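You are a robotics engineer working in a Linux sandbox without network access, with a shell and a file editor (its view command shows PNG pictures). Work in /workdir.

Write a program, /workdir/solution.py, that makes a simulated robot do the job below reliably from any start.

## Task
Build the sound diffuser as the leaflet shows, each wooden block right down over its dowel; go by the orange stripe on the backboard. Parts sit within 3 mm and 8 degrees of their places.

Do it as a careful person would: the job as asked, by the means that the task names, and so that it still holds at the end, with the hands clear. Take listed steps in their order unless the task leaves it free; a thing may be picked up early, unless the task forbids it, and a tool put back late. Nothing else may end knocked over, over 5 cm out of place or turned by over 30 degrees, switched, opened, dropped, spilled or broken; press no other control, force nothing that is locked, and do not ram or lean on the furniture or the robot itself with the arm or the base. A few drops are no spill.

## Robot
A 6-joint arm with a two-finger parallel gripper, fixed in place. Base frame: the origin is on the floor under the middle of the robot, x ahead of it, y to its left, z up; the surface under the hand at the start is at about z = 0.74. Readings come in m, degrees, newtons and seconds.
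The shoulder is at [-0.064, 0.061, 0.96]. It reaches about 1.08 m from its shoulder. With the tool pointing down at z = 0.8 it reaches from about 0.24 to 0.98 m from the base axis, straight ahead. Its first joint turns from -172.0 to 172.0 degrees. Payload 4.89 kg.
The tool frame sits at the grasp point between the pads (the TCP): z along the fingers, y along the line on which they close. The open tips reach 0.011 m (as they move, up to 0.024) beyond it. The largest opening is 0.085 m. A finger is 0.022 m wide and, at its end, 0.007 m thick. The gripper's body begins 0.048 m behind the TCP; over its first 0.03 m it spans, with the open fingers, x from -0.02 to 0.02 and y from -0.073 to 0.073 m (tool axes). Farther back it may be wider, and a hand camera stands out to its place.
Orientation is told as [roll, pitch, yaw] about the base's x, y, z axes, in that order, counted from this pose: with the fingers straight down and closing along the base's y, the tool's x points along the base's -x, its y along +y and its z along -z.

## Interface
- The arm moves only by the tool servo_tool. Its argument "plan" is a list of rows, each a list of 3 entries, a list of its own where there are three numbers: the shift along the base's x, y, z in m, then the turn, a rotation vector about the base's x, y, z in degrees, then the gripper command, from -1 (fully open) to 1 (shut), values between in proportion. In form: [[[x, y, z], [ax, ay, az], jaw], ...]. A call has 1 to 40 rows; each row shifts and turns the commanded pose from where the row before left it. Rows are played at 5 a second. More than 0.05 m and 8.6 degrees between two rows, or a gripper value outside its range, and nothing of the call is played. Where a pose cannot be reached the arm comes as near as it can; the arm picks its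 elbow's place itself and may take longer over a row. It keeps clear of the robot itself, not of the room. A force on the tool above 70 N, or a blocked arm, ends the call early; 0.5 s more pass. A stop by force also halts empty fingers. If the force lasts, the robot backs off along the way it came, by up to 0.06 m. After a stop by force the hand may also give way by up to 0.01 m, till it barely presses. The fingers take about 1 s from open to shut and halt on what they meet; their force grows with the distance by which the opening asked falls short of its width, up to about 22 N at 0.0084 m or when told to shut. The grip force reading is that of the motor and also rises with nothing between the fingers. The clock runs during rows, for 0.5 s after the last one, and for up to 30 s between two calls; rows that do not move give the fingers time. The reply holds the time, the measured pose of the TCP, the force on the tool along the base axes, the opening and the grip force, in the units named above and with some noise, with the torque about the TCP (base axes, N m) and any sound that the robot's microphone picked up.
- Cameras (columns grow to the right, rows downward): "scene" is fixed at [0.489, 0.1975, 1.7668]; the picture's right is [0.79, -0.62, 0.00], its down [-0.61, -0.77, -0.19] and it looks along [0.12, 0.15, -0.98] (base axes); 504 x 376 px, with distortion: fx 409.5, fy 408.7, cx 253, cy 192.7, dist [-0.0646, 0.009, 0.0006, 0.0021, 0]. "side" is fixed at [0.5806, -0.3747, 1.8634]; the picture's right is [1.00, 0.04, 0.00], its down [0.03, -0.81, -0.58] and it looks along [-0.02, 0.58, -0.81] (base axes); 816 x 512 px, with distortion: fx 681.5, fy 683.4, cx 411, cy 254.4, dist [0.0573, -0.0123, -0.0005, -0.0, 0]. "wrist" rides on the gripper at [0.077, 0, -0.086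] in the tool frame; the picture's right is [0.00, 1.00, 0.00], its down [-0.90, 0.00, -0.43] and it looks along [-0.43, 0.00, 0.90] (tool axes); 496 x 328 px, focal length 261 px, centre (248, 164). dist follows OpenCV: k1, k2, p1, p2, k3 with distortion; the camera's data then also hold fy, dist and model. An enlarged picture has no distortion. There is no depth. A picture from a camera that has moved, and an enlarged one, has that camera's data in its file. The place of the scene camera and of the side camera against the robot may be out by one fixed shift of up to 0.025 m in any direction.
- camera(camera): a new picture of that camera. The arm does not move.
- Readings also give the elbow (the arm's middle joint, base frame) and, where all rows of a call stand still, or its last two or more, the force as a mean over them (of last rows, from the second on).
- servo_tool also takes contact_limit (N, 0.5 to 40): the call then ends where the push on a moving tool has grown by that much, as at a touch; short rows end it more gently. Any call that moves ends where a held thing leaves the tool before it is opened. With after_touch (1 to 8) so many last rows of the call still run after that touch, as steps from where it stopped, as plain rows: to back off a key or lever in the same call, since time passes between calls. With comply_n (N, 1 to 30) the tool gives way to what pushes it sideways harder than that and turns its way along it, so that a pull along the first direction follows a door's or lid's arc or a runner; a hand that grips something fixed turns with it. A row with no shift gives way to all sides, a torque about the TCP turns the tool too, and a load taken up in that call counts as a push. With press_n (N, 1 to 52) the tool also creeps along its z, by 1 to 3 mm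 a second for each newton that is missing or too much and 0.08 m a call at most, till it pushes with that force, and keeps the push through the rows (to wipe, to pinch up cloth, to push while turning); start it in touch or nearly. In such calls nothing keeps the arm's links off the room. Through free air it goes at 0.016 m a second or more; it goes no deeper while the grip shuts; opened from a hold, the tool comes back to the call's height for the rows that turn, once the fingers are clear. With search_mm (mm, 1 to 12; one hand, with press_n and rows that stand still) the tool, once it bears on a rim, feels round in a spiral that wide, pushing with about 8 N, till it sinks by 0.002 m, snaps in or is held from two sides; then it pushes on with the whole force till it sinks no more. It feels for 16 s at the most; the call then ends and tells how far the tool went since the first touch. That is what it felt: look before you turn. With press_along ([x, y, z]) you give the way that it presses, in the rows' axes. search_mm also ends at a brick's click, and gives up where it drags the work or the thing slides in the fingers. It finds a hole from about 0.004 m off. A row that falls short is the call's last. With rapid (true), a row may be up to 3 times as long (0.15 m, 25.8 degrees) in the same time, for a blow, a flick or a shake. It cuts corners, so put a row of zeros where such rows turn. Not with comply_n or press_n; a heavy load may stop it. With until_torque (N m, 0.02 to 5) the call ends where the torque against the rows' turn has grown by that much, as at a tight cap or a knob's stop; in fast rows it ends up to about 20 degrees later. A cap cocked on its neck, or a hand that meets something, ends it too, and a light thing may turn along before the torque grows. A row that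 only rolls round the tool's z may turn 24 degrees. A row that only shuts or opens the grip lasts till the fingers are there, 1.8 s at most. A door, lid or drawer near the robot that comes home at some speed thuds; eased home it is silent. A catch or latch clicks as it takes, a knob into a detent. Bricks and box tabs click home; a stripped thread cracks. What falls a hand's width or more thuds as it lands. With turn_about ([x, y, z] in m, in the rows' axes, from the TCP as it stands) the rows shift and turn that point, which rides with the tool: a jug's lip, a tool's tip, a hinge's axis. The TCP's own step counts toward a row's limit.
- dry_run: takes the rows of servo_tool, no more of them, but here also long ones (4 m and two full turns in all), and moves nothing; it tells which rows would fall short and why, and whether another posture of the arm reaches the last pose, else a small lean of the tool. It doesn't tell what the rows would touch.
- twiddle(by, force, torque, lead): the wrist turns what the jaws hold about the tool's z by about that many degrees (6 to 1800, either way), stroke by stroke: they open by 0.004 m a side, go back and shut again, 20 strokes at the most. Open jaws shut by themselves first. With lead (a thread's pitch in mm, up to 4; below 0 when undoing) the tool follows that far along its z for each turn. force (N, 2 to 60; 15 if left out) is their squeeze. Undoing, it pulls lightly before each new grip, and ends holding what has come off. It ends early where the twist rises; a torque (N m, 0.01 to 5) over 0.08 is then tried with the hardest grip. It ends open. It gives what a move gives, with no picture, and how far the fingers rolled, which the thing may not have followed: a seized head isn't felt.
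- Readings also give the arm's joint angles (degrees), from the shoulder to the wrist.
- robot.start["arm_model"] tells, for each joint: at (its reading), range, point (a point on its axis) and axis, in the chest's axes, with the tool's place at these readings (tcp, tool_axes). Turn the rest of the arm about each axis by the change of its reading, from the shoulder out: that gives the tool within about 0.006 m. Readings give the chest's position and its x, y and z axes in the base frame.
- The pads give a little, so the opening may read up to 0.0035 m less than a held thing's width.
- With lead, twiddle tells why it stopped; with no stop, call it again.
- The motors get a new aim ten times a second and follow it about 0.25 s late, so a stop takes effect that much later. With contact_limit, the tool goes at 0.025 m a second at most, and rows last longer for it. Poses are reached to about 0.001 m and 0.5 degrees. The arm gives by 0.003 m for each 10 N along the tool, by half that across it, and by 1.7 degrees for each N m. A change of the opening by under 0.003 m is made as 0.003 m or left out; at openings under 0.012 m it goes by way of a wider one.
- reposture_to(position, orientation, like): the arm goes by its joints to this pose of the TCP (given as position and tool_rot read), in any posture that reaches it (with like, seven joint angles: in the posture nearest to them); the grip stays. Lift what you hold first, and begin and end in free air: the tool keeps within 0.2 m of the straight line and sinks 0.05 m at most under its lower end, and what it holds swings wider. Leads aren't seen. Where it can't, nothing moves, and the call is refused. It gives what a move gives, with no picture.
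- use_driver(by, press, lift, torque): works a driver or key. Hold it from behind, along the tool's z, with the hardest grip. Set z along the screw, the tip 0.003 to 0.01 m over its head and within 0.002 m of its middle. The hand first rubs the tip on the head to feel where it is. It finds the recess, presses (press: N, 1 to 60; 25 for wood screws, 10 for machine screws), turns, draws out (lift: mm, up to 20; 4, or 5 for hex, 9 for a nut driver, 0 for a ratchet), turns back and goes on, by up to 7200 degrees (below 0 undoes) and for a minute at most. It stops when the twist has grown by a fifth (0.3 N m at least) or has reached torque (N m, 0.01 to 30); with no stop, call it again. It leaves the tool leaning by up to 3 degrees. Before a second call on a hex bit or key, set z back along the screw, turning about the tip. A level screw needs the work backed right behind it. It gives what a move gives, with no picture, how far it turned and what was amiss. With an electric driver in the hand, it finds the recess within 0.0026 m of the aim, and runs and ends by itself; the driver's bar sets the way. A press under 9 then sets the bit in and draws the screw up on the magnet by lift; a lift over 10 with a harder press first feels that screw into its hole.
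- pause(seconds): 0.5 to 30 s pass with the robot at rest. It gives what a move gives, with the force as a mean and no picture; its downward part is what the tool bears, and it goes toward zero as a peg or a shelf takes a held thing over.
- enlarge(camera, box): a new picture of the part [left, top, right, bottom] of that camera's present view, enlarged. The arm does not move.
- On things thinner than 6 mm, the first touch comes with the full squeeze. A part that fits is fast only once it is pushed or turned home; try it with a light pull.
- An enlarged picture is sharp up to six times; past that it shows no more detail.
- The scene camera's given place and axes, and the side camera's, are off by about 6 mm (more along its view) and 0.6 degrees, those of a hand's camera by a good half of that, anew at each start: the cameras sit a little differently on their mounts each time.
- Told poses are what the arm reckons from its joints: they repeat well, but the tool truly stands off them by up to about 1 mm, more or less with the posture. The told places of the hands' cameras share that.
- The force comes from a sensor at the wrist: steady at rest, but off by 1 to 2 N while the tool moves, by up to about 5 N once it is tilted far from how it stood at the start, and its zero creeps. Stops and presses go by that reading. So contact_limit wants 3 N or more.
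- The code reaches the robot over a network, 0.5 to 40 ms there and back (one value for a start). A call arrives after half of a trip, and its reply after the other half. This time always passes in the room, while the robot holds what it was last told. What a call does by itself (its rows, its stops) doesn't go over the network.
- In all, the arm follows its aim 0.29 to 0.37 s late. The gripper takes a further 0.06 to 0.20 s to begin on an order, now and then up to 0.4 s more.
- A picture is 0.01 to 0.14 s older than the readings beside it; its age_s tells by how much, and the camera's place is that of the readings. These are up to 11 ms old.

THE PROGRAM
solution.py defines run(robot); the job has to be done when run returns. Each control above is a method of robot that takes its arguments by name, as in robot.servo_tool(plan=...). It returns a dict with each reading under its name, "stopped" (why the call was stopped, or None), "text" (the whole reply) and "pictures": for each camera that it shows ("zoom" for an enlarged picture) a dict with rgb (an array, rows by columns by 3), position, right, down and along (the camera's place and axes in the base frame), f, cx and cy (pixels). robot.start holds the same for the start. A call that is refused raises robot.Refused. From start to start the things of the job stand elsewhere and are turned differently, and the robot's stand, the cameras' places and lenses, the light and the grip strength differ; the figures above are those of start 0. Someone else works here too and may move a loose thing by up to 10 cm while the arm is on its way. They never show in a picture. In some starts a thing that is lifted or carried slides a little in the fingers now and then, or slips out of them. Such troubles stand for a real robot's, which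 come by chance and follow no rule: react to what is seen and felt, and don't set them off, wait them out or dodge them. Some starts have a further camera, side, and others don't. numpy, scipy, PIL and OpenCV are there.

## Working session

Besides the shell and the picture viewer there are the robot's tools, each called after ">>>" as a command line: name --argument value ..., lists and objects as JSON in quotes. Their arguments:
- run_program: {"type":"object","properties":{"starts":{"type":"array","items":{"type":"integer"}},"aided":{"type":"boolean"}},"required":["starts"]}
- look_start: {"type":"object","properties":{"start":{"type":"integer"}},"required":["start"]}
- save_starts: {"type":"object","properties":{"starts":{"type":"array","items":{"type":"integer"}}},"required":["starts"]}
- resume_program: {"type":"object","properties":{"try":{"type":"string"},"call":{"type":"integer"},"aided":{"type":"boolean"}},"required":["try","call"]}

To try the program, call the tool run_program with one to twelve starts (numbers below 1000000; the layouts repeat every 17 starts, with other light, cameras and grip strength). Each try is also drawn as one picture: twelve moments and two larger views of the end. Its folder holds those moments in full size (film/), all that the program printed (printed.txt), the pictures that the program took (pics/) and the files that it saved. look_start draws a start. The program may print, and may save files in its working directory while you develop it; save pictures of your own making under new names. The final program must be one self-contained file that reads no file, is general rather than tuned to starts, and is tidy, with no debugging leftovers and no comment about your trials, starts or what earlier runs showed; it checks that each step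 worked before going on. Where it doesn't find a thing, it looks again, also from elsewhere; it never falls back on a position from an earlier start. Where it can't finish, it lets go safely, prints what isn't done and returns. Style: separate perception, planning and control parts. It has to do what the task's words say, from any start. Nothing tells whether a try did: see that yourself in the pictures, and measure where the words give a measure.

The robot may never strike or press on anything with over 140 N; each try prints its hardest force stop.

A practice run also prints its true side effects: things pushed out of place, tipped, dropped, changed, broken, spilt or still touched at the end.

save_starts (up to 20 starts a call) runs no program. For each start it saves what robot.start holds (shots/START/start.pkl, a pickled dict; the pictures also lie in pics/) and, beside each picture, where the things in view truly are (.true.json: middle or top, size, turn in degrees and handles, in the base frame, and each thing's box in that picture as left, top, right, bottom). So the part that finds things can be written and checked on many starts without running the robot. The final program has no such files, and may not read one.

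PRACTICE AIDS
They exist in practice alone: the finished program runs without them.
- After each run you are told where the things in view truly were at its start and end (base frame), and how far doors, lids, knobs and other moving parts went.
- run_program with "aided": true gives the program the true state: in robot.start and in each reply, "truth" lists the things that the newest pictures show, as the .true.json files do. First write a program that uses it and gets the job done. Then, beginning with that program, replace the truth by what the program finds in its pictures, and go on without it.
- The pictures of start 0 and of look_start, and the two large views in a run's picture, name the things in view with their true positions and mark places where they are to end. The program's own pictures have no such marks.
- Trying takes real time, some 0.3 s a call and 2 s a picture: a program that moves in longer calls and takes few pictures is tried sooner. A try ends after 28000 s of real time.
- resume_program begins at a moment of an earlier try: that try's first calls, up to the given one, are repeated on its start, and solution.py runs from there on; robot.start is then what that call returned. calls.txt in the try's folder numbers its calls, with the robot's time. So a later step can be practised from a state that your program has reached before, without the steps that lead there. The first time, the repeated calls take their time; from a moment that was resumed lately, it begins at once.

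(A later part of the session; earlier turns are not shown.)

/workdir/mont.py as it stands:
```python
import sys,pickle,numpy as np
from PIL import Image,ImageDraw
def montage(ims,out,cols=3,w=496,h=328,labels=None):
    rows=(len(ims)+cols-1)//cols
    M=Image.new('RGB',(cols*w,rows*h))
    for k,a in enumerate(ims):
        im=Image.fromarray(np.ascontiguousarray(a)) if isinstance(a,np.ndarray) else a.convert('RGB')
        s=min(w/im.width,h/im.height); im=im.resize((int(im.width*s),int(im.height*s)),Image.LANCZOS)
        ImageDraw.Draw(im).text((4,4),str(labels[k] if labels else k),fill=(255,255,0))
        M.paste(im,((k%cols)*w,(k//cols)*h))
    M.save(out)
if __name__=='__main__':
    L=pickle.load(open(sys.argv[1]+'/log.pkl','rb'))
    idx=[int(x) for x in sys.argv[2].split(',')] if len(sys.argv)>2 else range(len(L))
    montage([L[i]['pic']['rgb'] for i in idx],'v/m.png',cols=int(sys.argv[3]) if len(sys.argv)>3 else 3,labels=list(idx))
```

>>> run_program --starts '[108,109,110,111,112,113,114,115,116,117,118,119]' --aided false

```text
start 108: the program ran to its end; ended at 848 s after 460 calls; force stops 0; side effects: none; picture: runs/029_start108/film.png
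truly, at the start (base frame, m): diffuser backboard middle [0.658, 0.446, 0.766], turned -45.0 degrees; diffuser block middle [0.483, 0.511, 0.763], turned -62.0 degrees; diffuser block middle [0.715, 0.184, 0.76], turned 53.0 degrees; diffuser block middle [0.817, 0.173, 0.763], turned -43.0 degrees; diffuser block middle [0.384, 0.605, 0.776], turned -42.0 degrees; diffuser block middle [0.38, 0.51, 0.759], turned -31.0 degrees; diffuser block middle [0.702, 0.263, 0.776], turned 2.0 degrees; diffuser block middle [0.561, 0.573, 0.776], turned -103.0 degrees; diffuser block middle [0.797, 0.236, 0.776], turned 66.0 degrees; diffuser block middle [0.865, 0.267, 0.788], turned -146.0 degrees; diffuser block middle [0.458, 0.7, 0.788], turned -53.0 degrees; diffuser block middle [0.457, 0.586, 0.788], turned 9.0 degrees; diffuser block middle [0.771, 0.347, 0.788], turned -47.0 degrees; diffuser block middle [0.877, 0.347, 0.801], turned -41.0 degrees; diffuser block middle [0.943, 0.282, 0.801], turned 15.0 degrees; diffuser block middle [0.512, 0.733, 0.801], turned -43.0 degrees
truly, at the end (base frame, m): diffuser backboard middle [0.658, 0.447, 0.766], turned -45.0 degrees; diffuser block middle [0.718, 0.478, 0.781], turned -135.0 degrees; diffuser block middle [0.604, 0.422, 0.781], turned 135.0 degrees; diffuser block middle [0.633, 0.506, 0.781], turned -135.0 degrees; diffuser block middle [0.745, 0.449, 0.794], turned -135.0 degrees; diffuser block middle [0.662, 0.364, 0.781], turned 135.0 degrees; diffuser block middle [0.661, 0.477, 0.794], turned 135.0 degrees; diffuser block middle [0.577, 0.449, 0.794], turned 135.0 degrees; diffuser block middle [0.661, 0.421, 0.794], turned -45.0 degrees; diffuser block middle [0.718, 0.421, 0.806], turned -45.0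 degrees; diffuser block middle [0.633, 0.393, 0.806], turned 45.0 degrees; diffuser block middle [0.633, 0.45, 0.806], turned -45.0 degrees; diffuser block middle [0.661, 0.534, 0.806], turned -45.0 degrees; diffuser block middle [0.689, 0.393, 0.819], turned 45.0 degrees; diffuser block middle [0.605, 0.478, 0.819], turned 45.0 degrees; diffuser block middle [0.689, 0.506, 0.819], turned -45.0 degrees
Looking again, since the block isn't where it was.
Done: all blocks are down on their dowels as the leaflet shows.

start 109: the program ran to its end; ended at 823 s after 465 calls; force stops 0; side effects: none; picture: runs/029_start109/film.png
truly, at the start (base frame, m): diffuser backboard middle [0.694, 0.482, 0.766], turned -45.0 degrees; diffuser block middle [0.511, 0.516, 0.763], turned 114.0 degrees; diffuser block middle [0.814, 0.313, 0.763], turned 15.0 degrees; diffuser block middle [0.834, 0.221, 0.763], turned -147.0 degrees; diffuser block middle [0.453, 0.643, 0.776], turned -127.0 degrees; diffuser block middle [0.488, 0.601, 0.763], turned -47.0 degrees; diffuser block middle [0.705, 0.212, 0.759], turned 66.0 degrees; diffuser block middle [0.597, 0.607, 0.776], turned -4.0 degrees; diffuser block middle [0.892, 0.343, 0.776], turned 130.0 degrees; diffuser block middle [0.92, 0.247, 0.788], turned 172.0 degrees; diffuser block middle [0.513, 0.718, 0.788], turned 114.0 degrees; diffuser block middle [0.539, 0.649, 0.788], turned -47.0 degrees; diffuser block middle [0.822, 0.423, 0.788], turned 133.0 degrees; diffuser block middle [0.925, 0.39, 0.801], turned -43.0 degrees; diffuser block middle [0.972, 0.306, 0.801], turned -138.0 degrees; diffuser block middle [0.547, 0.768, 0.801], turned -43.0 degrees
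truly, at the end (base frame, m): diffuser backboard middle [0.694, 0.482, 0.766], turned -45.0 degrees; diffuser block middle [0.697, 0.4, 0.781], turned -45.0 degrees; diffuser block middle [0.753, 0.512, 0.781], turned 45.0 degrees; diffuser block middle [0.668, 0.541, 0.781], turned -135.0 degrees; diffuser block middle [0.697, 0.456, 0.794], turned -135.0 degrees; diffuser block middle [0.64, 0.456, 0.781], turned -135.0 degrees; diffuser block middle [0.612, 0.484, 0.794], turned 135.0 degrees; diffuser block middle [0.697, 0.512, 0.794], turned -135.0 degrees; diffuser block middle [0.781, 0.485, 0.794], turned 135.0 degrees; diffuser block middle [0.696, 0.57, 0.806], turned -134.0 degrees; diffuser block middle [0.668, 0.428, 0.806], turned 45.0 degrees; diffuser block middle [0.669, 0.484, 0.806], turned -135.0 degrees; diffuser block middle [0.753, 0.456, 0.806], turned 45.0 degrees; diffuser block middle [0.725, 0.427, 0.819], turned 45.0 degrees; diffuser block middle [0.64, 0.512, 0.819], turned 135.0 degrees; diffuser block middle [0.725, 0.485, 0.819], turned -45.0 degrees
Looking again, since the block isn't where it was.
Done: all blocks are down on their dowels as the leaflet shows.

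start 110: the program ran to its end; ended at 991 s after 553 calls; force stops 0; side effects: none; picture: runs/029_start110/film.png
truly, at the start (base frame, m): diffuser backboard middle [0.587, 0.517, 0.766], turned -45.0 degrees; diffuser block middle [0.447, 0.566, 0.763], turned -27.0 degrees; diffuser block middle [0.65, 0.279, 0.763], turned 52.0 degrees; diffuser block middle [0.772, 0.242, 0.763], turned -11.0 degrees; diffuser block middle [0.294, 0.641, 0.776], turned 23.0 degrees; diffuser block middle [0.341, 0.587, 0.763], turned -138.0 degrees; diffuser block middle [0.597, 0.326, 0.776], turned 36.0 degrees; diffuser block middle [0.499, 0.624, 0.776], turned 40.0 degrees; diffuser block middle [0.755, 0.362, 0.776], turned -49.0 degrees; diffuser block middle [0.826, 0.291, 0.788], turned 154.0 degrees; diffuser block middle [0.406, 0.748, 0.788], turned 154.0 degrees; diffuser block middle [0.409, 0.647, 0.788], turned -18.0 degrees; diffuser block middle [0.701, 0.408, 0.788], turned 40.0 degrees; diffuser block middle [0.819, 0.426, 0.801], turned -43.0 degrees; diffuser block middle [0.874, 0.371, 0.801], turned -46.0 degrees; diffuser block middle [0.461, 0.798, 0.801], turned 99.0 degrees
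truly, at the end (base frame, m): diffuser backboard middle [0.588, 0.517, 0.766], turned -45.0 degrees; diffuser block middle [0.59, 0.435, 0.781], turned -135.0 degrees; diffuser block middle [0.646, 0.548, 0.781], turned -45.0 degrees; diffuser block middle [0.562, 0.576, 0.781], turned -45.0 degrees; diffuser block middle [0.591, 0.548, 0.794], turned 45.0 degrees; diffuser block middle [0.534, 0.492, 0.781], turned 135.0 degrees; diffuser block middle [0.676, 0.52, 0.794], turned -45.0 degrees; diffuser block middle [0.59, 0.492, 0.794], turned 45.0 degrees; diffuser block middle [0.506, 0.52, 0.794], turned -135.0 degrees; diffuser block middle [0.647, 0.492, 0.806], turned 45.0 degrees; diffuser block middle [0.562, 0.464, 0.806], turned -135.0 degrees; diffuser block middle [0.562, 0.52, 0.806], turned -135.0 degrees; diffuser block middle [0.59, 0.605, 0.806], turned 45.0 degrees; diffuser block middle [0.618, 0.52, 0.819], turned 135.0 degrees; diffuser block middle [0.533, 0.548, 0.819], turned 135.0 degrees; diffuser block middle [0.619, 0.463, 0.819], turned 135.0 degrees
Looking again, since the block has left the fingers.
Looking again, since the block has left the fingers.
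Done: all blocks are down on their dowels as the leaflet shows.

start 111: the program ran to its end; ended at 960 s after 548 calls; force stops 0; side effects: none; picture: runs/029_start111/film.png
truly, at the start (base frame, m): diffuser backboard middle [0.658, 0.446, 0.766], turned -45.0 degrees; diffuser block middle [0.457, 0.484, 0.763], turned -29.0 degrees; diffuser block middle [0.719, 0.203, 0.763], turned -79.0 degrees; diffuser block middle [0.784, 0.153, 0.763], turned -105.0 degrees; diffuser block middle [0.385, 0.605, 0.776], turned -42.0 degrees; diffuser block middle [0.416, 0.526, 0.763], turned 132.0 degrees; diffuser block middle [0.741, 0.27, 0.776], turned 133.0 degrees; diffuser block middle [0.598, 0.601, 0.776], turned -2.0 degrees; diffuser block middle [0.861, 0.3, 0.776], turned 121.0 degrees; diffuser block middle [0.881, 0.236, 0.788], turned -54.0 degrees; diffuser block middle [0.479, 0.674, 0.788], turned 110.0 degrees; diffuser block middle [0.503, 0.614, 0.788], turned -47.0 degrees; diffuser block middle [0.806, 0.356, 0.788], turned -70.0 degrees; diffuser block middle [0.89, 0.355, 0.801], turned -43.0 degrees; diffuser block middle [0.945, 0.3, 0.801], turned -46.0 degrees; diffuser block middle [0.512, 0.733, 0.801], turned -43.0 degrees
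truly, at the end (base frame, m): diffuser backboard middle [0.658, 0.446, 0.766], turned -45.0 degrees; diffuser block middle [0.661, 0.365, 0.781], turned 135.0 degrees; diffuser block middle [0.718, 0.477, 0.781], turned -135.0 degrees; diffuser block middle [0.633, 0.506, 0.781], turned 135.0 degrees; diffuser block middle [0.661, 0.478, 0.794], turned -135.0 degrees; diffuser block middle [0.605, 0.421, 0.781], turned 45.0 degrees; diffuser block middle [0.746, 0.449, 0.794], turned 135.0 degrees; diffuser block middle [0.661, 0.421, 0.794], turned -45.0 degrees; diffuser block middle [0.577, 0.449, 0.794], turned -136.0 degrees; diffuser block middle [0.661, 0.534, 0.806], turned -45.0 degrees; diffuser block middle [0.633, 0.393, 0.806], turned 45.0 degrees; diffuser block middle [0.718, 0.421, 0.806], turned 135.0 degrees; diffuser block middle [0.633, 0.449, 0.806], turned -45.0 degrees; diffuser block middle [0.689, 0.449, 0.819], turned 135.0 degrees; diffuser block middle [0.69, 0.393, 0.819], turned 45.0 degrees; diffuser block middle [0.604, 0.477, 0.819], turned 135.0 degrees
Looking again, since the block has left the fingers.
Looking again, since the block has left the fingers.
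Done: all blocks are down on their dowels as the leaflet shows.

start 112: the program ran to its end; ended at 829 s after 482 calls; force stops 0; side effects: none; picture: runs/029_start112/film.png
truly, at the start (base frame, m): diffuser backboard middle [0.623, 0.411, 0.766], turned -45.0 degrees; diffuser block middle [0.459, 0.46, 0.763], turned -49.0 degrees; diffuser block middle [0.727, 0.193, 0.763], turned -43.0 degrees; diffuser block middle [0.753, 0.14, 0.763], turned -123.0 degrees; diffuser block middle [0.366, 0.581, 0.776], turned -32.0 degrees; diffuser block middle [0.404, 0.515, 0.763], turned -38.0 degrees; diffuser block middle [0.674, 0.234, 0.776], turned 142.0 degrees; diffuser block middle [0.541, 0.555, 0.776], turned -132.0 degrees; diffuser block middle [0.779, 0.251, 0.776], turned -126.0 degrees; diffuser block middle [0.829, 0.181, 0.788], turned -140.0 degrees; diffuser block middle [0.431, 0.663, 0.788], turned -42.0 degrees; diffuser block middle [0.492, 0.594, 0.788], turned 16.0 degrees; diffuser block middle [0.712, 0.312, 0.788], turned -91.0 degrees; diffuser block middle [0.834, 0.303, 0.801], turned -139.0 degrees; diffuser block middle [0.885, 0.249, 0.801], turned -33.0 degrees; diffuser block middle [0.492, 0.689, 0.801], turned 107.0 degrees
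truly, at the end (base frame, m): diffuser backboard middle [0.623, 0.411, 0.766], turned -45.0 degrees; diffuser block middle [0.597, 0.471, 0.781], turned -45.0 degrees; diffuser block middle [0.569, 0.386, 0.781], turned 45.0 degrees; diffuser block middle [0.626, 0.329, 0.781], turned 45.0 degrees; diffuser block middle [0.71, 0.414, 0.794], turned -135.0 degrees; diffuser block middle [0.682, 0.442, 0.781], turned -135.0 degrees; diffuser block middle [0.626, 0.442, 0.794], turned -45.0 degrees; diffuser block middle [0.626, 0.385, 0.794], turned 135.0 degrees; diffuser block middle [0.541, 0.414, 0.794], turned -135.0 degrees; diffuser block middle [0.682, 0.386, 0.806], turned 135.0 degrees; diffuser block middle [0.597, 0.414, 0.806], turned -45.0 degrees; diffuser block middle [0.597, 0.358, 0.806], turned -45.0 degrees; diffuser block middle [0.626, 0.499, 0.806], turned 135.0 degrees; diffuser block middle [0.569, 0.442, 0.819], turned 135.0 degrees; diffuser block middle [0.653, 0.357, 0.819], turned 134.0 degrees; diffuser block middle [0.654, 0.47, 0.819], turned 45.0 degrees
Looking again, since the block isn't where it was.
Done: all blocks are down on their dowels as the leaflet shows.

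start 113: the program ran to its end; ended at 767 s after 469 calls; force stops 0; side effects: none; picture: runs/029_start113/film.png
truly, at the start (base frame, m): diffuser backboard middle [0.517, 0.446, 0.766], turned -45.0 degrees; diffuser block middle [0.339, 0.418, 0.76], turned -46.0 degrees; diffuser block middle [0.637, 0.247, 0.763], turned -178.0 degrees; diffuser block middle [0.64, 0.157, 0.763], turned -76.0 degrees; diffuser block middle [0.227, 0.621, 0.776], turned -133.0 degrees; diffuser block middle [0.283, 0.502, 0.763], turned -130.0 degrees; diffuser block middle [0.566, 0.283, 0.776], turned -51.0 degrees; diffuser block middle [0.417, 0.559, 0.776], turned -47.0 degrees; diffuser block middle [0.684, 0.292, 0.776], turned -49.0 degrees; diffuser block middle [0.711, 0.225, 0.788], turned 168.0 degrees; diffuser block middle [0.272, 0.66, 0.788], turned 120.0 degrees; diffuser block middle [0.344, 0.578, 0.788], turned 92.0 degrees; diffuser block middle [0.612, 0.344, 0.788], turned -16.0 degrees; diffuser block middle [0.748, 0.355, 0.801], turned -43.0 degrees; diffuser block middle [0.799, 0.313, 0.801], turned 140.0 degrees; diffuser block middle [0.36, 0.713, 0.801], turned 168.0 degrees
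truly, at the end (base frame, m): diffuser backboard middle [0.517, 0.447, 0.766], turned -45.0 degrees; diffuser block middle [0.464, 0.421, 0.781], turned -45.0 degrees; diffuser block middle [0.52, 0.365, 0.781], turned 134.0 degrees; diffuser block middle [0.577, 0.478, 0.781], turned -135.0 degrees; diffuser block middle [0.605, 0.45, 0.794], turned -135.0 degrees; diffuser block middle [0.491, 0.506, 0.781], turned -135.0 degrees; diffuser block middle [0.52, 0.421, 0.794], turned -45.0 degrees; diffuser block middle [0.519, 0.478, 0.794], turned -135.0 degrees; diffuser block middle [0.435, 0.45, 0.794], turned -135.0 degrees; diffuser block middle [0.52, 0.534, 0.806], turned 135.0 degrees; diffuser block middle [0.492, 0.393, 0.806], turned 135.0 degrees; diffuser block middle [0.577, 0.421, 0.806], turned -45.0 degrees; diffuser block middle [0.491, 0.449, 0.806], turned -45.0 degrees; diffuser block middle [0.464, 0.478, 0.819], turned -135.0 degrees; diffuser block middle [0.548, 0.393, 0.819], turned -45.0 degrees; diffuser block middle [0.548, 0.449, 0.819], turned -135.0 degrees
Done: all blocks are down on their dowels as the leaflet shows.

start 114: the program ran to its end; ended at 811 s after 470 calls; force stops 0; side effects: none; picture: runs/029_start114/film.png
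truly, at the start (base frame, m): diffuser backboard middle [0.586, 0.577, 0.766], turned -45.0 degrees; diffuser block middle [0.43, 0.65, 0.763], turned 175.0 degrees; diffuser block middle [0.652, 0.321, 0.763], turned -8.0 degrees; diffuser block middle [0.696, 0.273, 0.763], turned -48.0 degrees; diffuser block middle [0.297, 0.705, 0.776], turned 176.0 degrees; diffuser block middle [0.368, 0.683, 0.763], turned -38.0 degrees; diffuser block middle [0.633, 0.414, 0.776], turned -52.0 degrees; diffuser block middle [0.487, 0.691, 0.776], turned -48.0 degrees; diffuser block middle [0.752, 0.421, 0.776], turned -49.0 degrees; diffuser block middle [0.79, 0.371, 0.788], turned 7.0 degrees; diffuser block middle [0.377, 0.802, 0.788], turned -51.0 degrees; diffuser block middle [0.432, 0.746, 0.788], turned -47.0 degrees; diffuser block middle [0.717, 0.527, 0.788], turned 151.0 degrees; diffuser block middle [0.814, 0.474, 0.801], turned -42.0 degrees; diffuser block middle [0.878, 0.436, 0.801], turned 171.0 degrees; diffuser block middle [0.429, 0.875, 0.801], turned 19.0 degrees
truly, at the end (base frame, m): diffuser backboard middle [0.586, 0.577, 0.766], turned -45.0 degrees; diffuser block middle [0.588, 0.495, 0.781], turned -135.0 degrees; diffuser block middle [0.645, 0.608, 0.781], turned -45.0 degrees; diffuser block middle [0.562, 0.637, 0.781], turned -46.0 degrees; diffuser block middle [0.589, 0.609, 0.794], turned -136.0 degrees; diffuser block middle [0.532, 0.553, 0.781], turned -46.0 degrees; diffuser block middle [0.589, 0.553, 0.794], turned -46.0 degrees; diffuser block middle [0.674, 0.58, 0.794], turned -136.0 degrees; diffuser block middle [0.505, 0.581, 0.794], turned 44.0 degrees; diffuser block middle [0.561, 0.58, 0.806], turned -46.0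 degrees; diffuser block middle [0.56, 0.524, 0.806], turned 134.0 degrees; diffuser block middle [0.646, 0.552, 0.806], turned -46.0 degrees; diffuser block middle [0.59, 0.665, 0.806], turned 45.0 degrees; diffuser block middle [0.618, 0.637, 0.819], turned -46.0 degrees; diffuser block middle [0.617, 0.523, 0.819], turned -46.0 degrees; diffuser block middle [0.532, 0.609, 0.819], turned -45.0 degrees
Done: all blocks are down on their dowels as the leaflet shows.

start 115: the program ran to its end; ended at 966 s after 533 calls; force stops 0; side effects: none; picture: runs/029_start115/film.png
truly, at the start (base frame, m): diffuser backboard middle [0.729, 0.446, 0.766], turned -45.0 degrees; diffuser block middle [0.568, 0.472, 0.763], turned 30.0 degrees; diffuser block middle [0.762, 0.198, 0.759], turned -129.0 degrees; diffuser block middle [0.828, 0.161, 0.763], turned -92.0 degrees; diffuser block middle [0.432, 0.552, 0.776], turned 43.0 degrees; diffuser block middle [0.506, 0.533, 0.763], turned 137.0 degrees; diffuser block middle [0.788, 0.299, 0.776], turned 121.0 degrees; diffuser block middle [0.629, 0.559, 0.776], turned -47.0 degrees; diffuser block middle [0.867, 0.252, 0.776], turned -151.0 degrees; diffuser block middle [0.936, 0.192, 0.788], turned 63.0 degrees; diffuser block middle [0.496, 0.647, 0.788], turned 15.0 degrees; diffuser block middle [0.574, 0.614, 0.788], turned -47.0 degrees; diffuser block middle [0.839, 0.371, 0.788], turned -166.0 degrees; diffuser block middle [0.938, 0.315, 0.801], turned 160.0 degrees; diffuser block middle [1.015, 0.3, 0.801], turned -46.0 degrees; diffuser block middle [0.583, 0.733, 0.801], turned -43.0 degrees
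truly, at the end (base frame, m): diffuser backboard middle [0.729, 0.446, 0.766], turned -45.0 degrees; diffuser block middle [0.732, 0.364, 0.781], turned -135.0 degrees; diffuser block middle [0.676, 0.42, 0.781], turned 135.0 degrees; diffuser block middle [0.703, 0.505, 0.781], turned -135.0 degrees; diffuser block middle [0.647, 0.448, 0.794], turned -45.0 degrees; diffuser block middle [0.788, 0.477, 0.781], turned 45.0 degrees; diffuser block middle [0.732, 0.421, 0.794], turned 45.0 degrees; diffuser block middle [0.732, 0.477, 0.794], turned -135.0 degrees; diffuser block middle [0.817, 0.449, 0.794], turned 135.0 degrees; diffuser block middle [0.732, 0.533, 0.806], turned 135.0 degrees; diffuser block middle [0.704, 0.448, 0.806], turned -45.0 degrees; diffuser block middle [0.788, 0.421, 0.806], turned -135.0 degrees; diffuser block middle [0.704, 0.392, 0.806], turned 45.0 degrees; diffuser block middle [0.675, 0.477, 0.819], turned 45.0 degrees; diffuser block middle [0.76, 0.393, 0.819], turned -45.0 degrees; diffuser block middle [0.76, 0.505, 0.819], turned -45.0 degrees
Looking again, since the block has left the fingers.
Looking again, since the block has left the fingers.
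Looking again, since the block isn't where it was.
Done: all blocks are down on their dowels as the leaflet shows.

start 116: the program ran to its end; ended at 828 s after 476 calls; force stops 0; side effects: none; picture: runs/029_start116/film.png
truly, at the start (base frame, m): diffuser backboard middle [0.587, 0.446, 0.766], turned -45.0 degrees; diffuser block middle [0.44, 0.485, 0.763], turned 134.0 degrees; diffuser block middle [0.699, 0.27, 0.763], turned 89.0 degrees; diffuser block middle [0.725, 0.152, 0.763], turned 88.0 degrees; diffuser block middle [0.353, 0.591, 0.776], turned 46.0 degrees; diffuser block middle [0.336, 0.493, 0.761], turned -7.0 degrees; diffuser block middle [0.607, 0.26, 0.776], turned -148.0 degrees; diffuser block middle [0.515, 0.567, 0.776], turned -76.0 degrees; diffuser block middle [0.766, 0.248, 0.776], turned 42.0 degrees; diffuser block middle [0.837, 0.258, 0.788], turned 129.0 degrees; diffuser block middle [0.37, 0.663, 0.788], turned 65.0 degrees; diffuser block middle [0.433, 0.614, 0.788], turned -47.0 degrees; diffuser block middle [0.747, 0.401, 0.788], turned 73.0 degrees; diffuser block middle [0.819, 0.355, 0.801], turned -43.0 degrees; diffuser block middle [0.874, 0.3, 0.801], turned -46.0 degrees; diffuser block middle [0.444, 0.762, 0.801], turned -167.0 degrees
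truly, at the end (base frame, m): diffuser backboard middle [0.588, 0.447, 0.766], turned -45.0 degrees; diffuser block middle [0.591, 0.365, 0.781], turned -44.0 degrees; diffuser block middle [0.563, 0.506, 0.781], turned 135.0 degrees; diffuser block middle [0.647, 0.478, 0.781], turned -135.0 degrees; diffuser block middle [0.591, 0.478, 0.794], turned 45.0 degrees; diffuser block middle [0.534, 0.422, 0.781], turned 45.0 degrees; diffuser block middle [0.591, 0.422, 0.794], turned 135.0 degrees; diffuser block middle [0.675, 0.45, 0.794], turned -45.0 degrees; diffuser block middle [0.506, 0.45, 0.794], turned 45.0 degrees; diffuser block middle [0.563, 0.45, 0.806], turned 135.0 degrees; diffuser block middle [0.591, 0.534, 0.806], turned -45.0 degrees; diffuser block middle [0.647, 0.421, 0.806], turned 135.0 degrees; diffuser block middle [0.563, 0.393, 0.806], turned -135.0 degrees; diffuser block middle [0.619, 0.506, 0.819], turned -45.0 degrees; diffuser block middle [0.535, 0.478, 0.819], turned -135.0 degrees; diffuser block middle [0.619, 0.393, 0.819], turned 135.0 degrees
Looking again, since the block has left the fingers.
Done: all blocks are down on their dowels as the leaflet shows.

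start 117: the program ran to its end; ended at 800 s after 463 calls; force stops 0; side effects: none; picture: runs/029_start117/film.png
truly, at the start (base frame, m): diffuser backboard middle [0.623, 0.552, 0.766], turned -45.0 degrees; diffuser block middle [0.413, 0.617, 0.763], turned 44.0 degrees; diffuser block middle [0.727, 0.334, 0.763], turned -43.0 degrees; diffuser block middle [0.752, 0.266, 0.763], turned -143.0 degrees; diffuser block middle [0.349, 0.711, 0.776], turned -42.0 degrees; diffuser block middle [0.414, 0.694, 0.763], turned 33.0 degrees; diffuser block middle [0.68, 0.381, 0.776], turned -163.0 degrees; diffuser block middle [0.502, 0.651, 0.776], turned 41.0 degrees; diffuser block middle [0.781, 0.373, 0.776], turned -114.0 degrees; diffuser block middle [0.846, 0.342, 0.788], turned -54.0 degrees; diffuser block middle [0.409, 0.8, 0.788], turned 171.0 degrees; diffuser block middle [0.468, 0.72, 0.788], turned -47.0 degrees; diffuser block middle [0.735, 0.453, 0.788], turned -47.0 degrees; diffuser block middle [0.84, 0.441, 0.801], turned 22.0 degrees; diffuser block middle [0.909, 0.406, 0.801], turned -46.0 degrees; diffuser block middle [0.501, 0.838, 0.801], turned 48.0 degrees
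truly, at the end (base frame, m): diffuser backboard middle [0.623, 0.552, 0.766], turned -45.0 degrees; diffuser block middle [0.598, 0.611, 0.781], turned 45.0 degrees; diffuser block middle [0.569, 0.526, 0.781], turned -135.0 degrees; diffuser block middle [0.683, 0.584, 0.781], turned 135.0 degrees; diffuser block middle [0.625, 0.584, 0.794], turned -135.0 degrees; diffuser block middle [0.626, 0.47, 0.781], turned -45.0 degrees; diffuser block middle [0.711, 0.555, 0.794], turned 135.0 degrees; diffuser block middle [0.626, 0.526, 0.794], turned -45.0 degrees; diffuser block middle [0.542, 0.555, 0.794], turned 135.0 degrees; diffuser block middle [0.626, 0.64, 0.806], turned -45.0 degrees; diffuser block middle [0.683, 0.527, 0.806], turned 45.0 degrees; diffuser block middle [0.597, 0.498, 0.806], turned -135.0 degrees; diffuser block middle [0.598, 0.555, 0.806], turned -135.0 degrees; diffuser block middle [0.654, 0.611, 0.819], turned 45.0 degrees; diffuser block middle [0.654, 0.554, 0.819], turned 45.0 degrees; diffuser block middle [0.57, 0.584, 0.819], turned 135.0 degrees
Done: all blocks are down on their dowels as the leaflet shows.

start 118: the program ran to its end; ended at 770 s after 452 calls; force stops 0; side effects: none; picture: runs/029_start118/film.png
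truly, at the start (base frame, m): diffuser backboard middle [0.512, 0.443, 0.766], turned -43.0 degrees; diffuser block middle [0.363, 0.514, 0.763], turned -139.0 degrees; diffuser block middle [0.655, 0.228, 0.763], turned 145.0 degrees; diffuser block middle [0.703, 0.197, 0.763], turned 48.0 degrees; diffuser block middle [0.233, 0.594, 0.776], turned -41.0 degrees; diffuser block middle [0.323, 0.577, 0.763], turned 133.0 degrees; diffuser block middle [0.578, 0.27, 0.776], turned -57.0 degrees; diffuser block middle [0.409, 0.552, 0.776], turned -46.0 degrees; diffuser block middle [0.684, 0.293, 0.776], turned -47.0 degrees; diffuser block middle [0.741, 0.24, 0.788], turned -52.0 degrees; diffuser block middle [0.32, 0.669, 0.788], turned 171.0 degrees; diffuser block middle [0.37, 0.632, 0.788], turned 49.0 degrees; diffuser block middle [0.682, 0.395, 0.788], turned -78.0 degrees; diffuser block middle [0.766, 0.371, 0.801], turned -20.0 degrees; diffuser block middle [0.802, 0.305, 0.801], turned -44.0 degrees; diffuser block middle [0.369, 0.715, 0.801], turned 43.0 degrees
truly, at the end (base frame, m): diffuser backboard middle [0.512, 0.443, 0.766], turned -43.0 degrees; diffuser block middle [0.57, 0.476, 0.781], turned -133.0 degrees; diffuser block middle [0.459, 0.416, 0.781], turned 47.0 degrees; diffuser block middle [0.484, 0.501, 0.781], turned -133.0 degrees; diffuser block middle [0.514, 0.474, 0.794], turned -43.0 degrees; diffuser block middle [0.517, 0.361, 0.781], turned 47.0 degrees; diffuser block middle [0.516, 0.418, 0.794], turned -134.0 degrees; diffuser block middle [0.599, 0.449, 0.794], turned -133.0 degrees; diffuser block middle [0.43, 0.443, 0.794], turned -134.0 degrees; diffuser block middle [0.512, 0.53, 0.806], turned -133.0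 degrees; diffuser block middle [0.486, 0.445, 0.806], turned 46.0 degrees; diffuser block middle [0.488, 0.388, 0.806], turned -43.0 degrees; diffuser block middle [0.572, 0.419, 0.806], turned -133.0 degrees; diffuser block middle [0.542, 0.503, 0.819], turned -44.0 degrees; diffuser block middle [0.544, 0.39, 0.819], turned 136.0 degrees; diffuser block middle [0.457, 0.473, 0.819], turned 46.0 degrees
Done: all blocks are down on their dowels as the leaflet shows.

start 119: the program ran to its end; ended at 820 s after 477 calls; force stops 0; side effects: none; picture: runs/029_start119/film.png
truly, at the start (base frame, m): diffuser backboard middle [0.621, 0.413, 0.766], turned -44.0 degrees; diffuser block middle [0.458, 0.437, 0.763], turned 134.0 degrees; diffuser block middle [0.719, 0.16, 0.763], turned -34.0 degrees; diffuser block middle [0.783, 0.141, 0.763], turned -43.0 degrees; diffuser block middle [0.358, 0.563, 0.776], turned 61.0 degrees; diffuser block middle [0.368, 0.459, 0.761], turned -179.0 degrees; diffuser block middle [0.649, 0.216, 0.776], turned 84.0 degrees; diffuser block middle [0.557, 0.575, 0.776], turned -83.0 degrees; diffuser block middle [0.746, 0.224, 0.776], turned 128.0 degrees; diffuser block middle [0.848, 0.232, 0.788], turned 94.0 degrees; diffuser block middle [0.422, 0.63, 0.788], turned 43.0 degrees; diffuser block middle [0.465, 0.579, 0.788], turned -46.0 degrees; diffuser block middle [0.735, 0.314, 0.788], turned -46.0 degrees; diffuser block middle [0.853, 0.324, 0.801], turned -42.0 degrees; diffuser block middle [0.895, 0.279, 0.801], turned -33.0 degrees; diffuser block middle [0.472, 0.697, 0.801], turned -42.0 degrees
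truly, at the end (base frame, m): diffuser backboard middle [0.621, 0.413, 0.766], turned -44.0 degrees; diffuser block middle [0.596, 0.472, 0.781], turned 45.0 degrees; diffuser block middle [0.568, 0.387, 0.781], turned 136.0 degrees; diffuser block middle [0.68, 0.444, 0.781], turned -134.0 degrees; diffuser block middle [0.709, 0.417, 0.794], turned 45.0 degrees; diffuser block middle [0.625, 0.331, 0.781], turned 136.0 degrees; diffuser block middle [0.624, 0.444, 0.794], turned -44.0 degrees; diffuser block middle [0.54, 0.415, 0.794], turned -134.0 degrees; diffuser block middle [0.625, 0.387, 0.794], turned 136.0 degrees; diffuser block middle [0.597, 0.359, 0.806], turned 136.0 degrees; diffuser block middle [0.596, 0.416, 0.806], turned 46.0 degrees; diffuser block middle [0.681, 0.388, 0.806], turned 135.0 degrees; diffuser block middle [0.624, 0.5, 0.806], turned -134.0 degrees; diffuser block middle [0.652, 0.473, 0.819], turned -134.0 degrees; diffuser block middle [0.568, 0.443, 0.819], turned 136.0 degrees; diffuser block middle [0.652, 0.416, 0.819], turned -44.0 degrees
Looking again, since the block isn't where it was.
Done: all blocks are down on their dowels as the leaflet shows.
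```

```bash
cd /workdir; cmp solution.py runs/029_start108/solution.py && echo same; ls runs/029_start108 runs/029_start108/film; cat runs/029_start115/printed.txt | cut -c1-200; du -sh runs/029*/pics | tail -2; df -h /workdir | tail -1
```

```text
same
runs/029_start108:
calls.txt
film
film.png
pics
printed.txt
solution.py

runs/029_start108/film:
00_0s.png
01_23s.png
02_57s.png
03_115s.png
04_149s.png
05_192s.png
06_247s.png
07_307s.png
08_391s.png
09_549s.png
10_687s.png
11_848s.png
Looking again, since the block has left the fingers.
Looking again, since the block has left the fingers.
Looking again, since the block isn't where it was.
Done: all blocks are down on their dowels as the leaflet shows.
45M	runs/029_start118/pics
52M	runs/029_start119/pics
/dev/vda        252G  7.1G   75G   9% /
```

View /workdir/runs/029_start115/film.png

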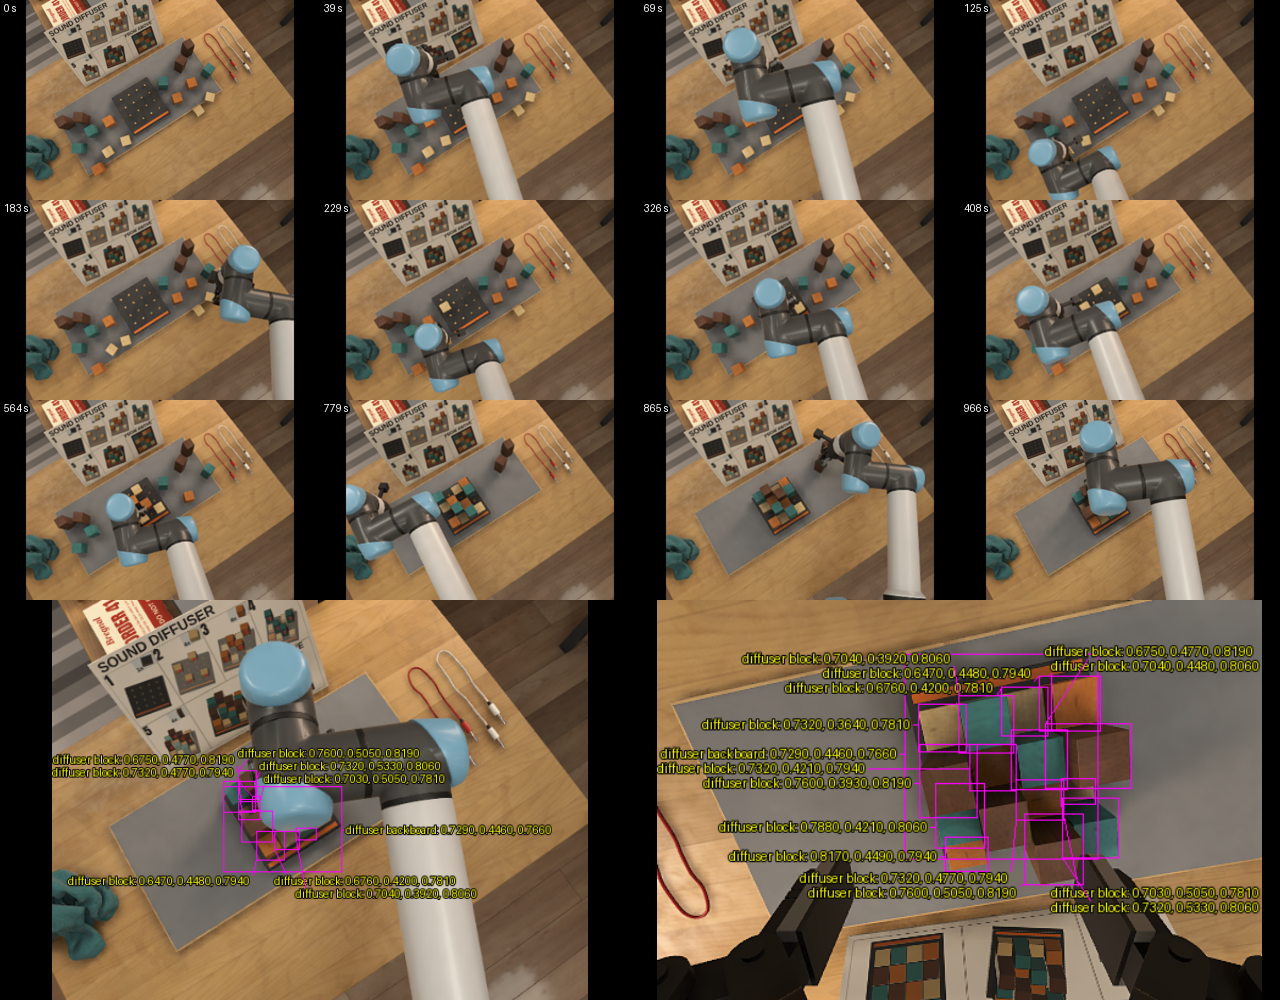

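```bash
cd /workdir && cat > /tmp/ends.py <<'E'
import numpy as np
D={
108:"658 447 -45;718 478 781 -135;604 422 781 135;633 506 781 -135;745 449 794 -135;662 364 781 135;661 477 794 135;577 449 794 135;661 421 794 -45;718 421 806 -45;633 393 806 45;633 450 806 -45;661 534 806 -45;689 393 819 45;605 478 819 45;689 506 819 -45",
109:"694 482 -45;697 400 781 -45;753 512 781 45;668 541 781 -135;697 456 794 -135;640 456 781 -135;612 484 794 135;697 512 794 -135;781 485 794 135;696 570 806 -134;668 428 806 45;669 484 806 -135;753 456 806 45;725 427 819 45;640 512 819 135;725 485 819 -45",
110:"588 517 -45;590 435 781 -135;646 548 781 -45;562 576 781 -45;591 548 794 45;534 492 781 135;676 520 794 -45;590 492 794 45;506 520 794 -135;647 492 806 45;562 464 806 -135;562 520 806 -135;590 605 806 45;618 520 819 135;533 548 819 135;619 463 819 135",
111:"658 446 -45;661 365 781 135;718 477 781 -135;633 506 781 135;661 478 794 -135;605 421 781 45;746 449 794 135;661 421 794 -45;577 449 794 -136;661 534 806 -45;633 393 806 45;718 421 806 135;633 449 806 -45;689 449 819 135;690 393 819 45;604 477 819 135",
112:"623 411 -45;597 471 781 -45;569 386 781 45;626 329 781 45;710 414 794 -135;682 442 781 -135;626 442 794 -45;626 385 794 135;541 414 794 -135;682 386 806 135;597 414 806 -45;597 358 806 -45;626 499 806 135;569 442 819 135;653 357 819 134;654 470 819 45",
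113:"517 447 -45;464 421 781 -45;520 365 781 134;577 478 781 -135;605 450 794 -135;491 506 781 -135;520 421 794 -45;519 478 794 -135;435 450 794 -135;520 534 806 135;492 393 806 135;577 421 806 -45;491 449 806 -45;464 478 819 -135;548 393 819 -45;548 449 819 -135",
114:"586 577 -45;588 495 781 -135;645 608 781 -45;562 637 781 -46;589 609 794 -136;532 553 781 -46;589 553 794 -46;674 580 794 -136;505 581 794 44;561 580 806 -46;560 524 806 134;646 552 806 -46;590 665 806 45;618 637 819 -46;617 523 819 -46;532 609 819 -45",
115:"729 446 -45;732 364 781 -135;676 420 781 135;703 505 781 -135;647 448 794 -45;788 477 781 45;732 421 794 45;732 477 794 -135;817 449 794 135;732 533 806 135;704 448 806 -45;788 421 806 -135;704 392 806 45;675 477 819 45;760 393 819 -45;760 505 819 -45",
116:"588 447 -45;591 365 781 -44;563 506 781 135;647 478 781 -135;591 478 794 45;534 422 781 45;591 422 794 135;675 450 794 -45;506 450 794 45;563 450 806 135;591 534 806 -45;647 421 806 135;563 393 806 -135;619 506 819 -45;535 478 819 -135;619 393 819 135",
117:"623 552 -45;598 611 781 45;569 526 781 -135;683 584 781 135;625 584 794 -135;626 470 781 -45;711 555 794 135;626 526 794 -45;542 555 794 135;626 640 806 -45;683 527 806 45;597 498 806 -135;598 555 806 -135;654 611 819 45;654 554 819 45;570 584 819 135",
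118:"512 443 -43;570 476 781 -133;459 416 781 47;484 501 781 -133;514 474 794 -43;517 361 781 47;516 418 794 -134;599 449 794 -133;430 443 794 -134;512 530 806 -133;486 445 806 46;488 388 806 -43;572 419 806 -133;542 503 819 -44;544 390 819 136;457 473 819 46",
119:"621 413 -44;596 472 781 45;568 387 781 136;680 444 781 -134;709 417 794 45;625 331 781 136;624 444 794 -44;540 415 794 -134;625 387 794 136;597 359 806 136;596 416 806 46;681 388 806 135;624 500 806 -134;652 473 819 -134;568 443 819 136;652 416 819 -44"}
K={781:'c',794:'o',806:'t',819:'b'}
for s,t in D.items():
    r=[list(map(float,x.split())) for x in t.split(';')]; bx,by,a=r[0]; c,si=np.cos(np.radians(a)),np.sin(np.radians(a))
    g=[['?']*4 for _ in range(4)]; off=[];tw=[]
    for x,y,z,yaw in r[1:]:
        u=np.array([c*(x-bx)+si*(y-by),-si*(x-bx)+c*(y-by)-4])/40+1.5; k=np.round(u).astype(int)
        g[3-k[1]][k[0]]=K[int(z)]; off.append(np.linalg.norm(u-k)*40); tw.append(abs((yaw-a+45)%90-45))
    p='/'.join(map(''.join,g)); print(s,p,p.replace('?','b')=='tbco/cobt/btob/octc',f'max off {max(off):.1f} mm, max turn {max(tw):.0f}')
E
python3 /tmp/ends.py; ls runs/029_start108/pics | tail -8; python3 - <<'E'
import glob, numpy as np
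from PIL import Image
from mont import montage
ims=[];lab=[]
for s in range(108,120):
    f=sorted(glob.glob(f'runs/029_start{s}/pics/*.png'))[-1]; ims.append(np.array(Image.open(f).convert('RGB'))); lab.append(s)
montage(ims,'v/m.png',cols=4,labels=lab)
E
```

```text
108 tbco/co?t/btob/octc True max off 1.5 mm, max turn 0
109 t?co/cobt/btob/octc True max off 1.3 mm, max turn 1
110 t?co/cobt/btob/octc True max off 1.4 mm, max turn 0
111 t?co/cobt/btob/octc True max off 1.2 mm, max turn 1
112 tbco/co?t/btob/octc True max off 1.1 mm, max turn 1
113 t?co/cobt/btob/octc True max off 1.0 mm, max turn 1
114 tbco/co?t/btob/octc True max off 1.6 mm, max turn 1
115 tbco/co?t/btob/octc True max off 0.9 mm, max turn 0
116 tbco/co?t/btob/octc True max off 0.7 mm, max turn 1
117 tbco/cobt/bto?/octc True max off 1.2 mm, max turn 0
118 tbco/co?t/btob/octc True max off 1.1 mm, max turn 1
119 tbco/cobt/bto?/octc True max off 1.8 mm, max turn 1
499_zoom.json
499_zoom.png
501_zoom.json
501_zoom.png
503_zoom.json
503_zoom.png
505_zoom.json
505_zoom.png
```

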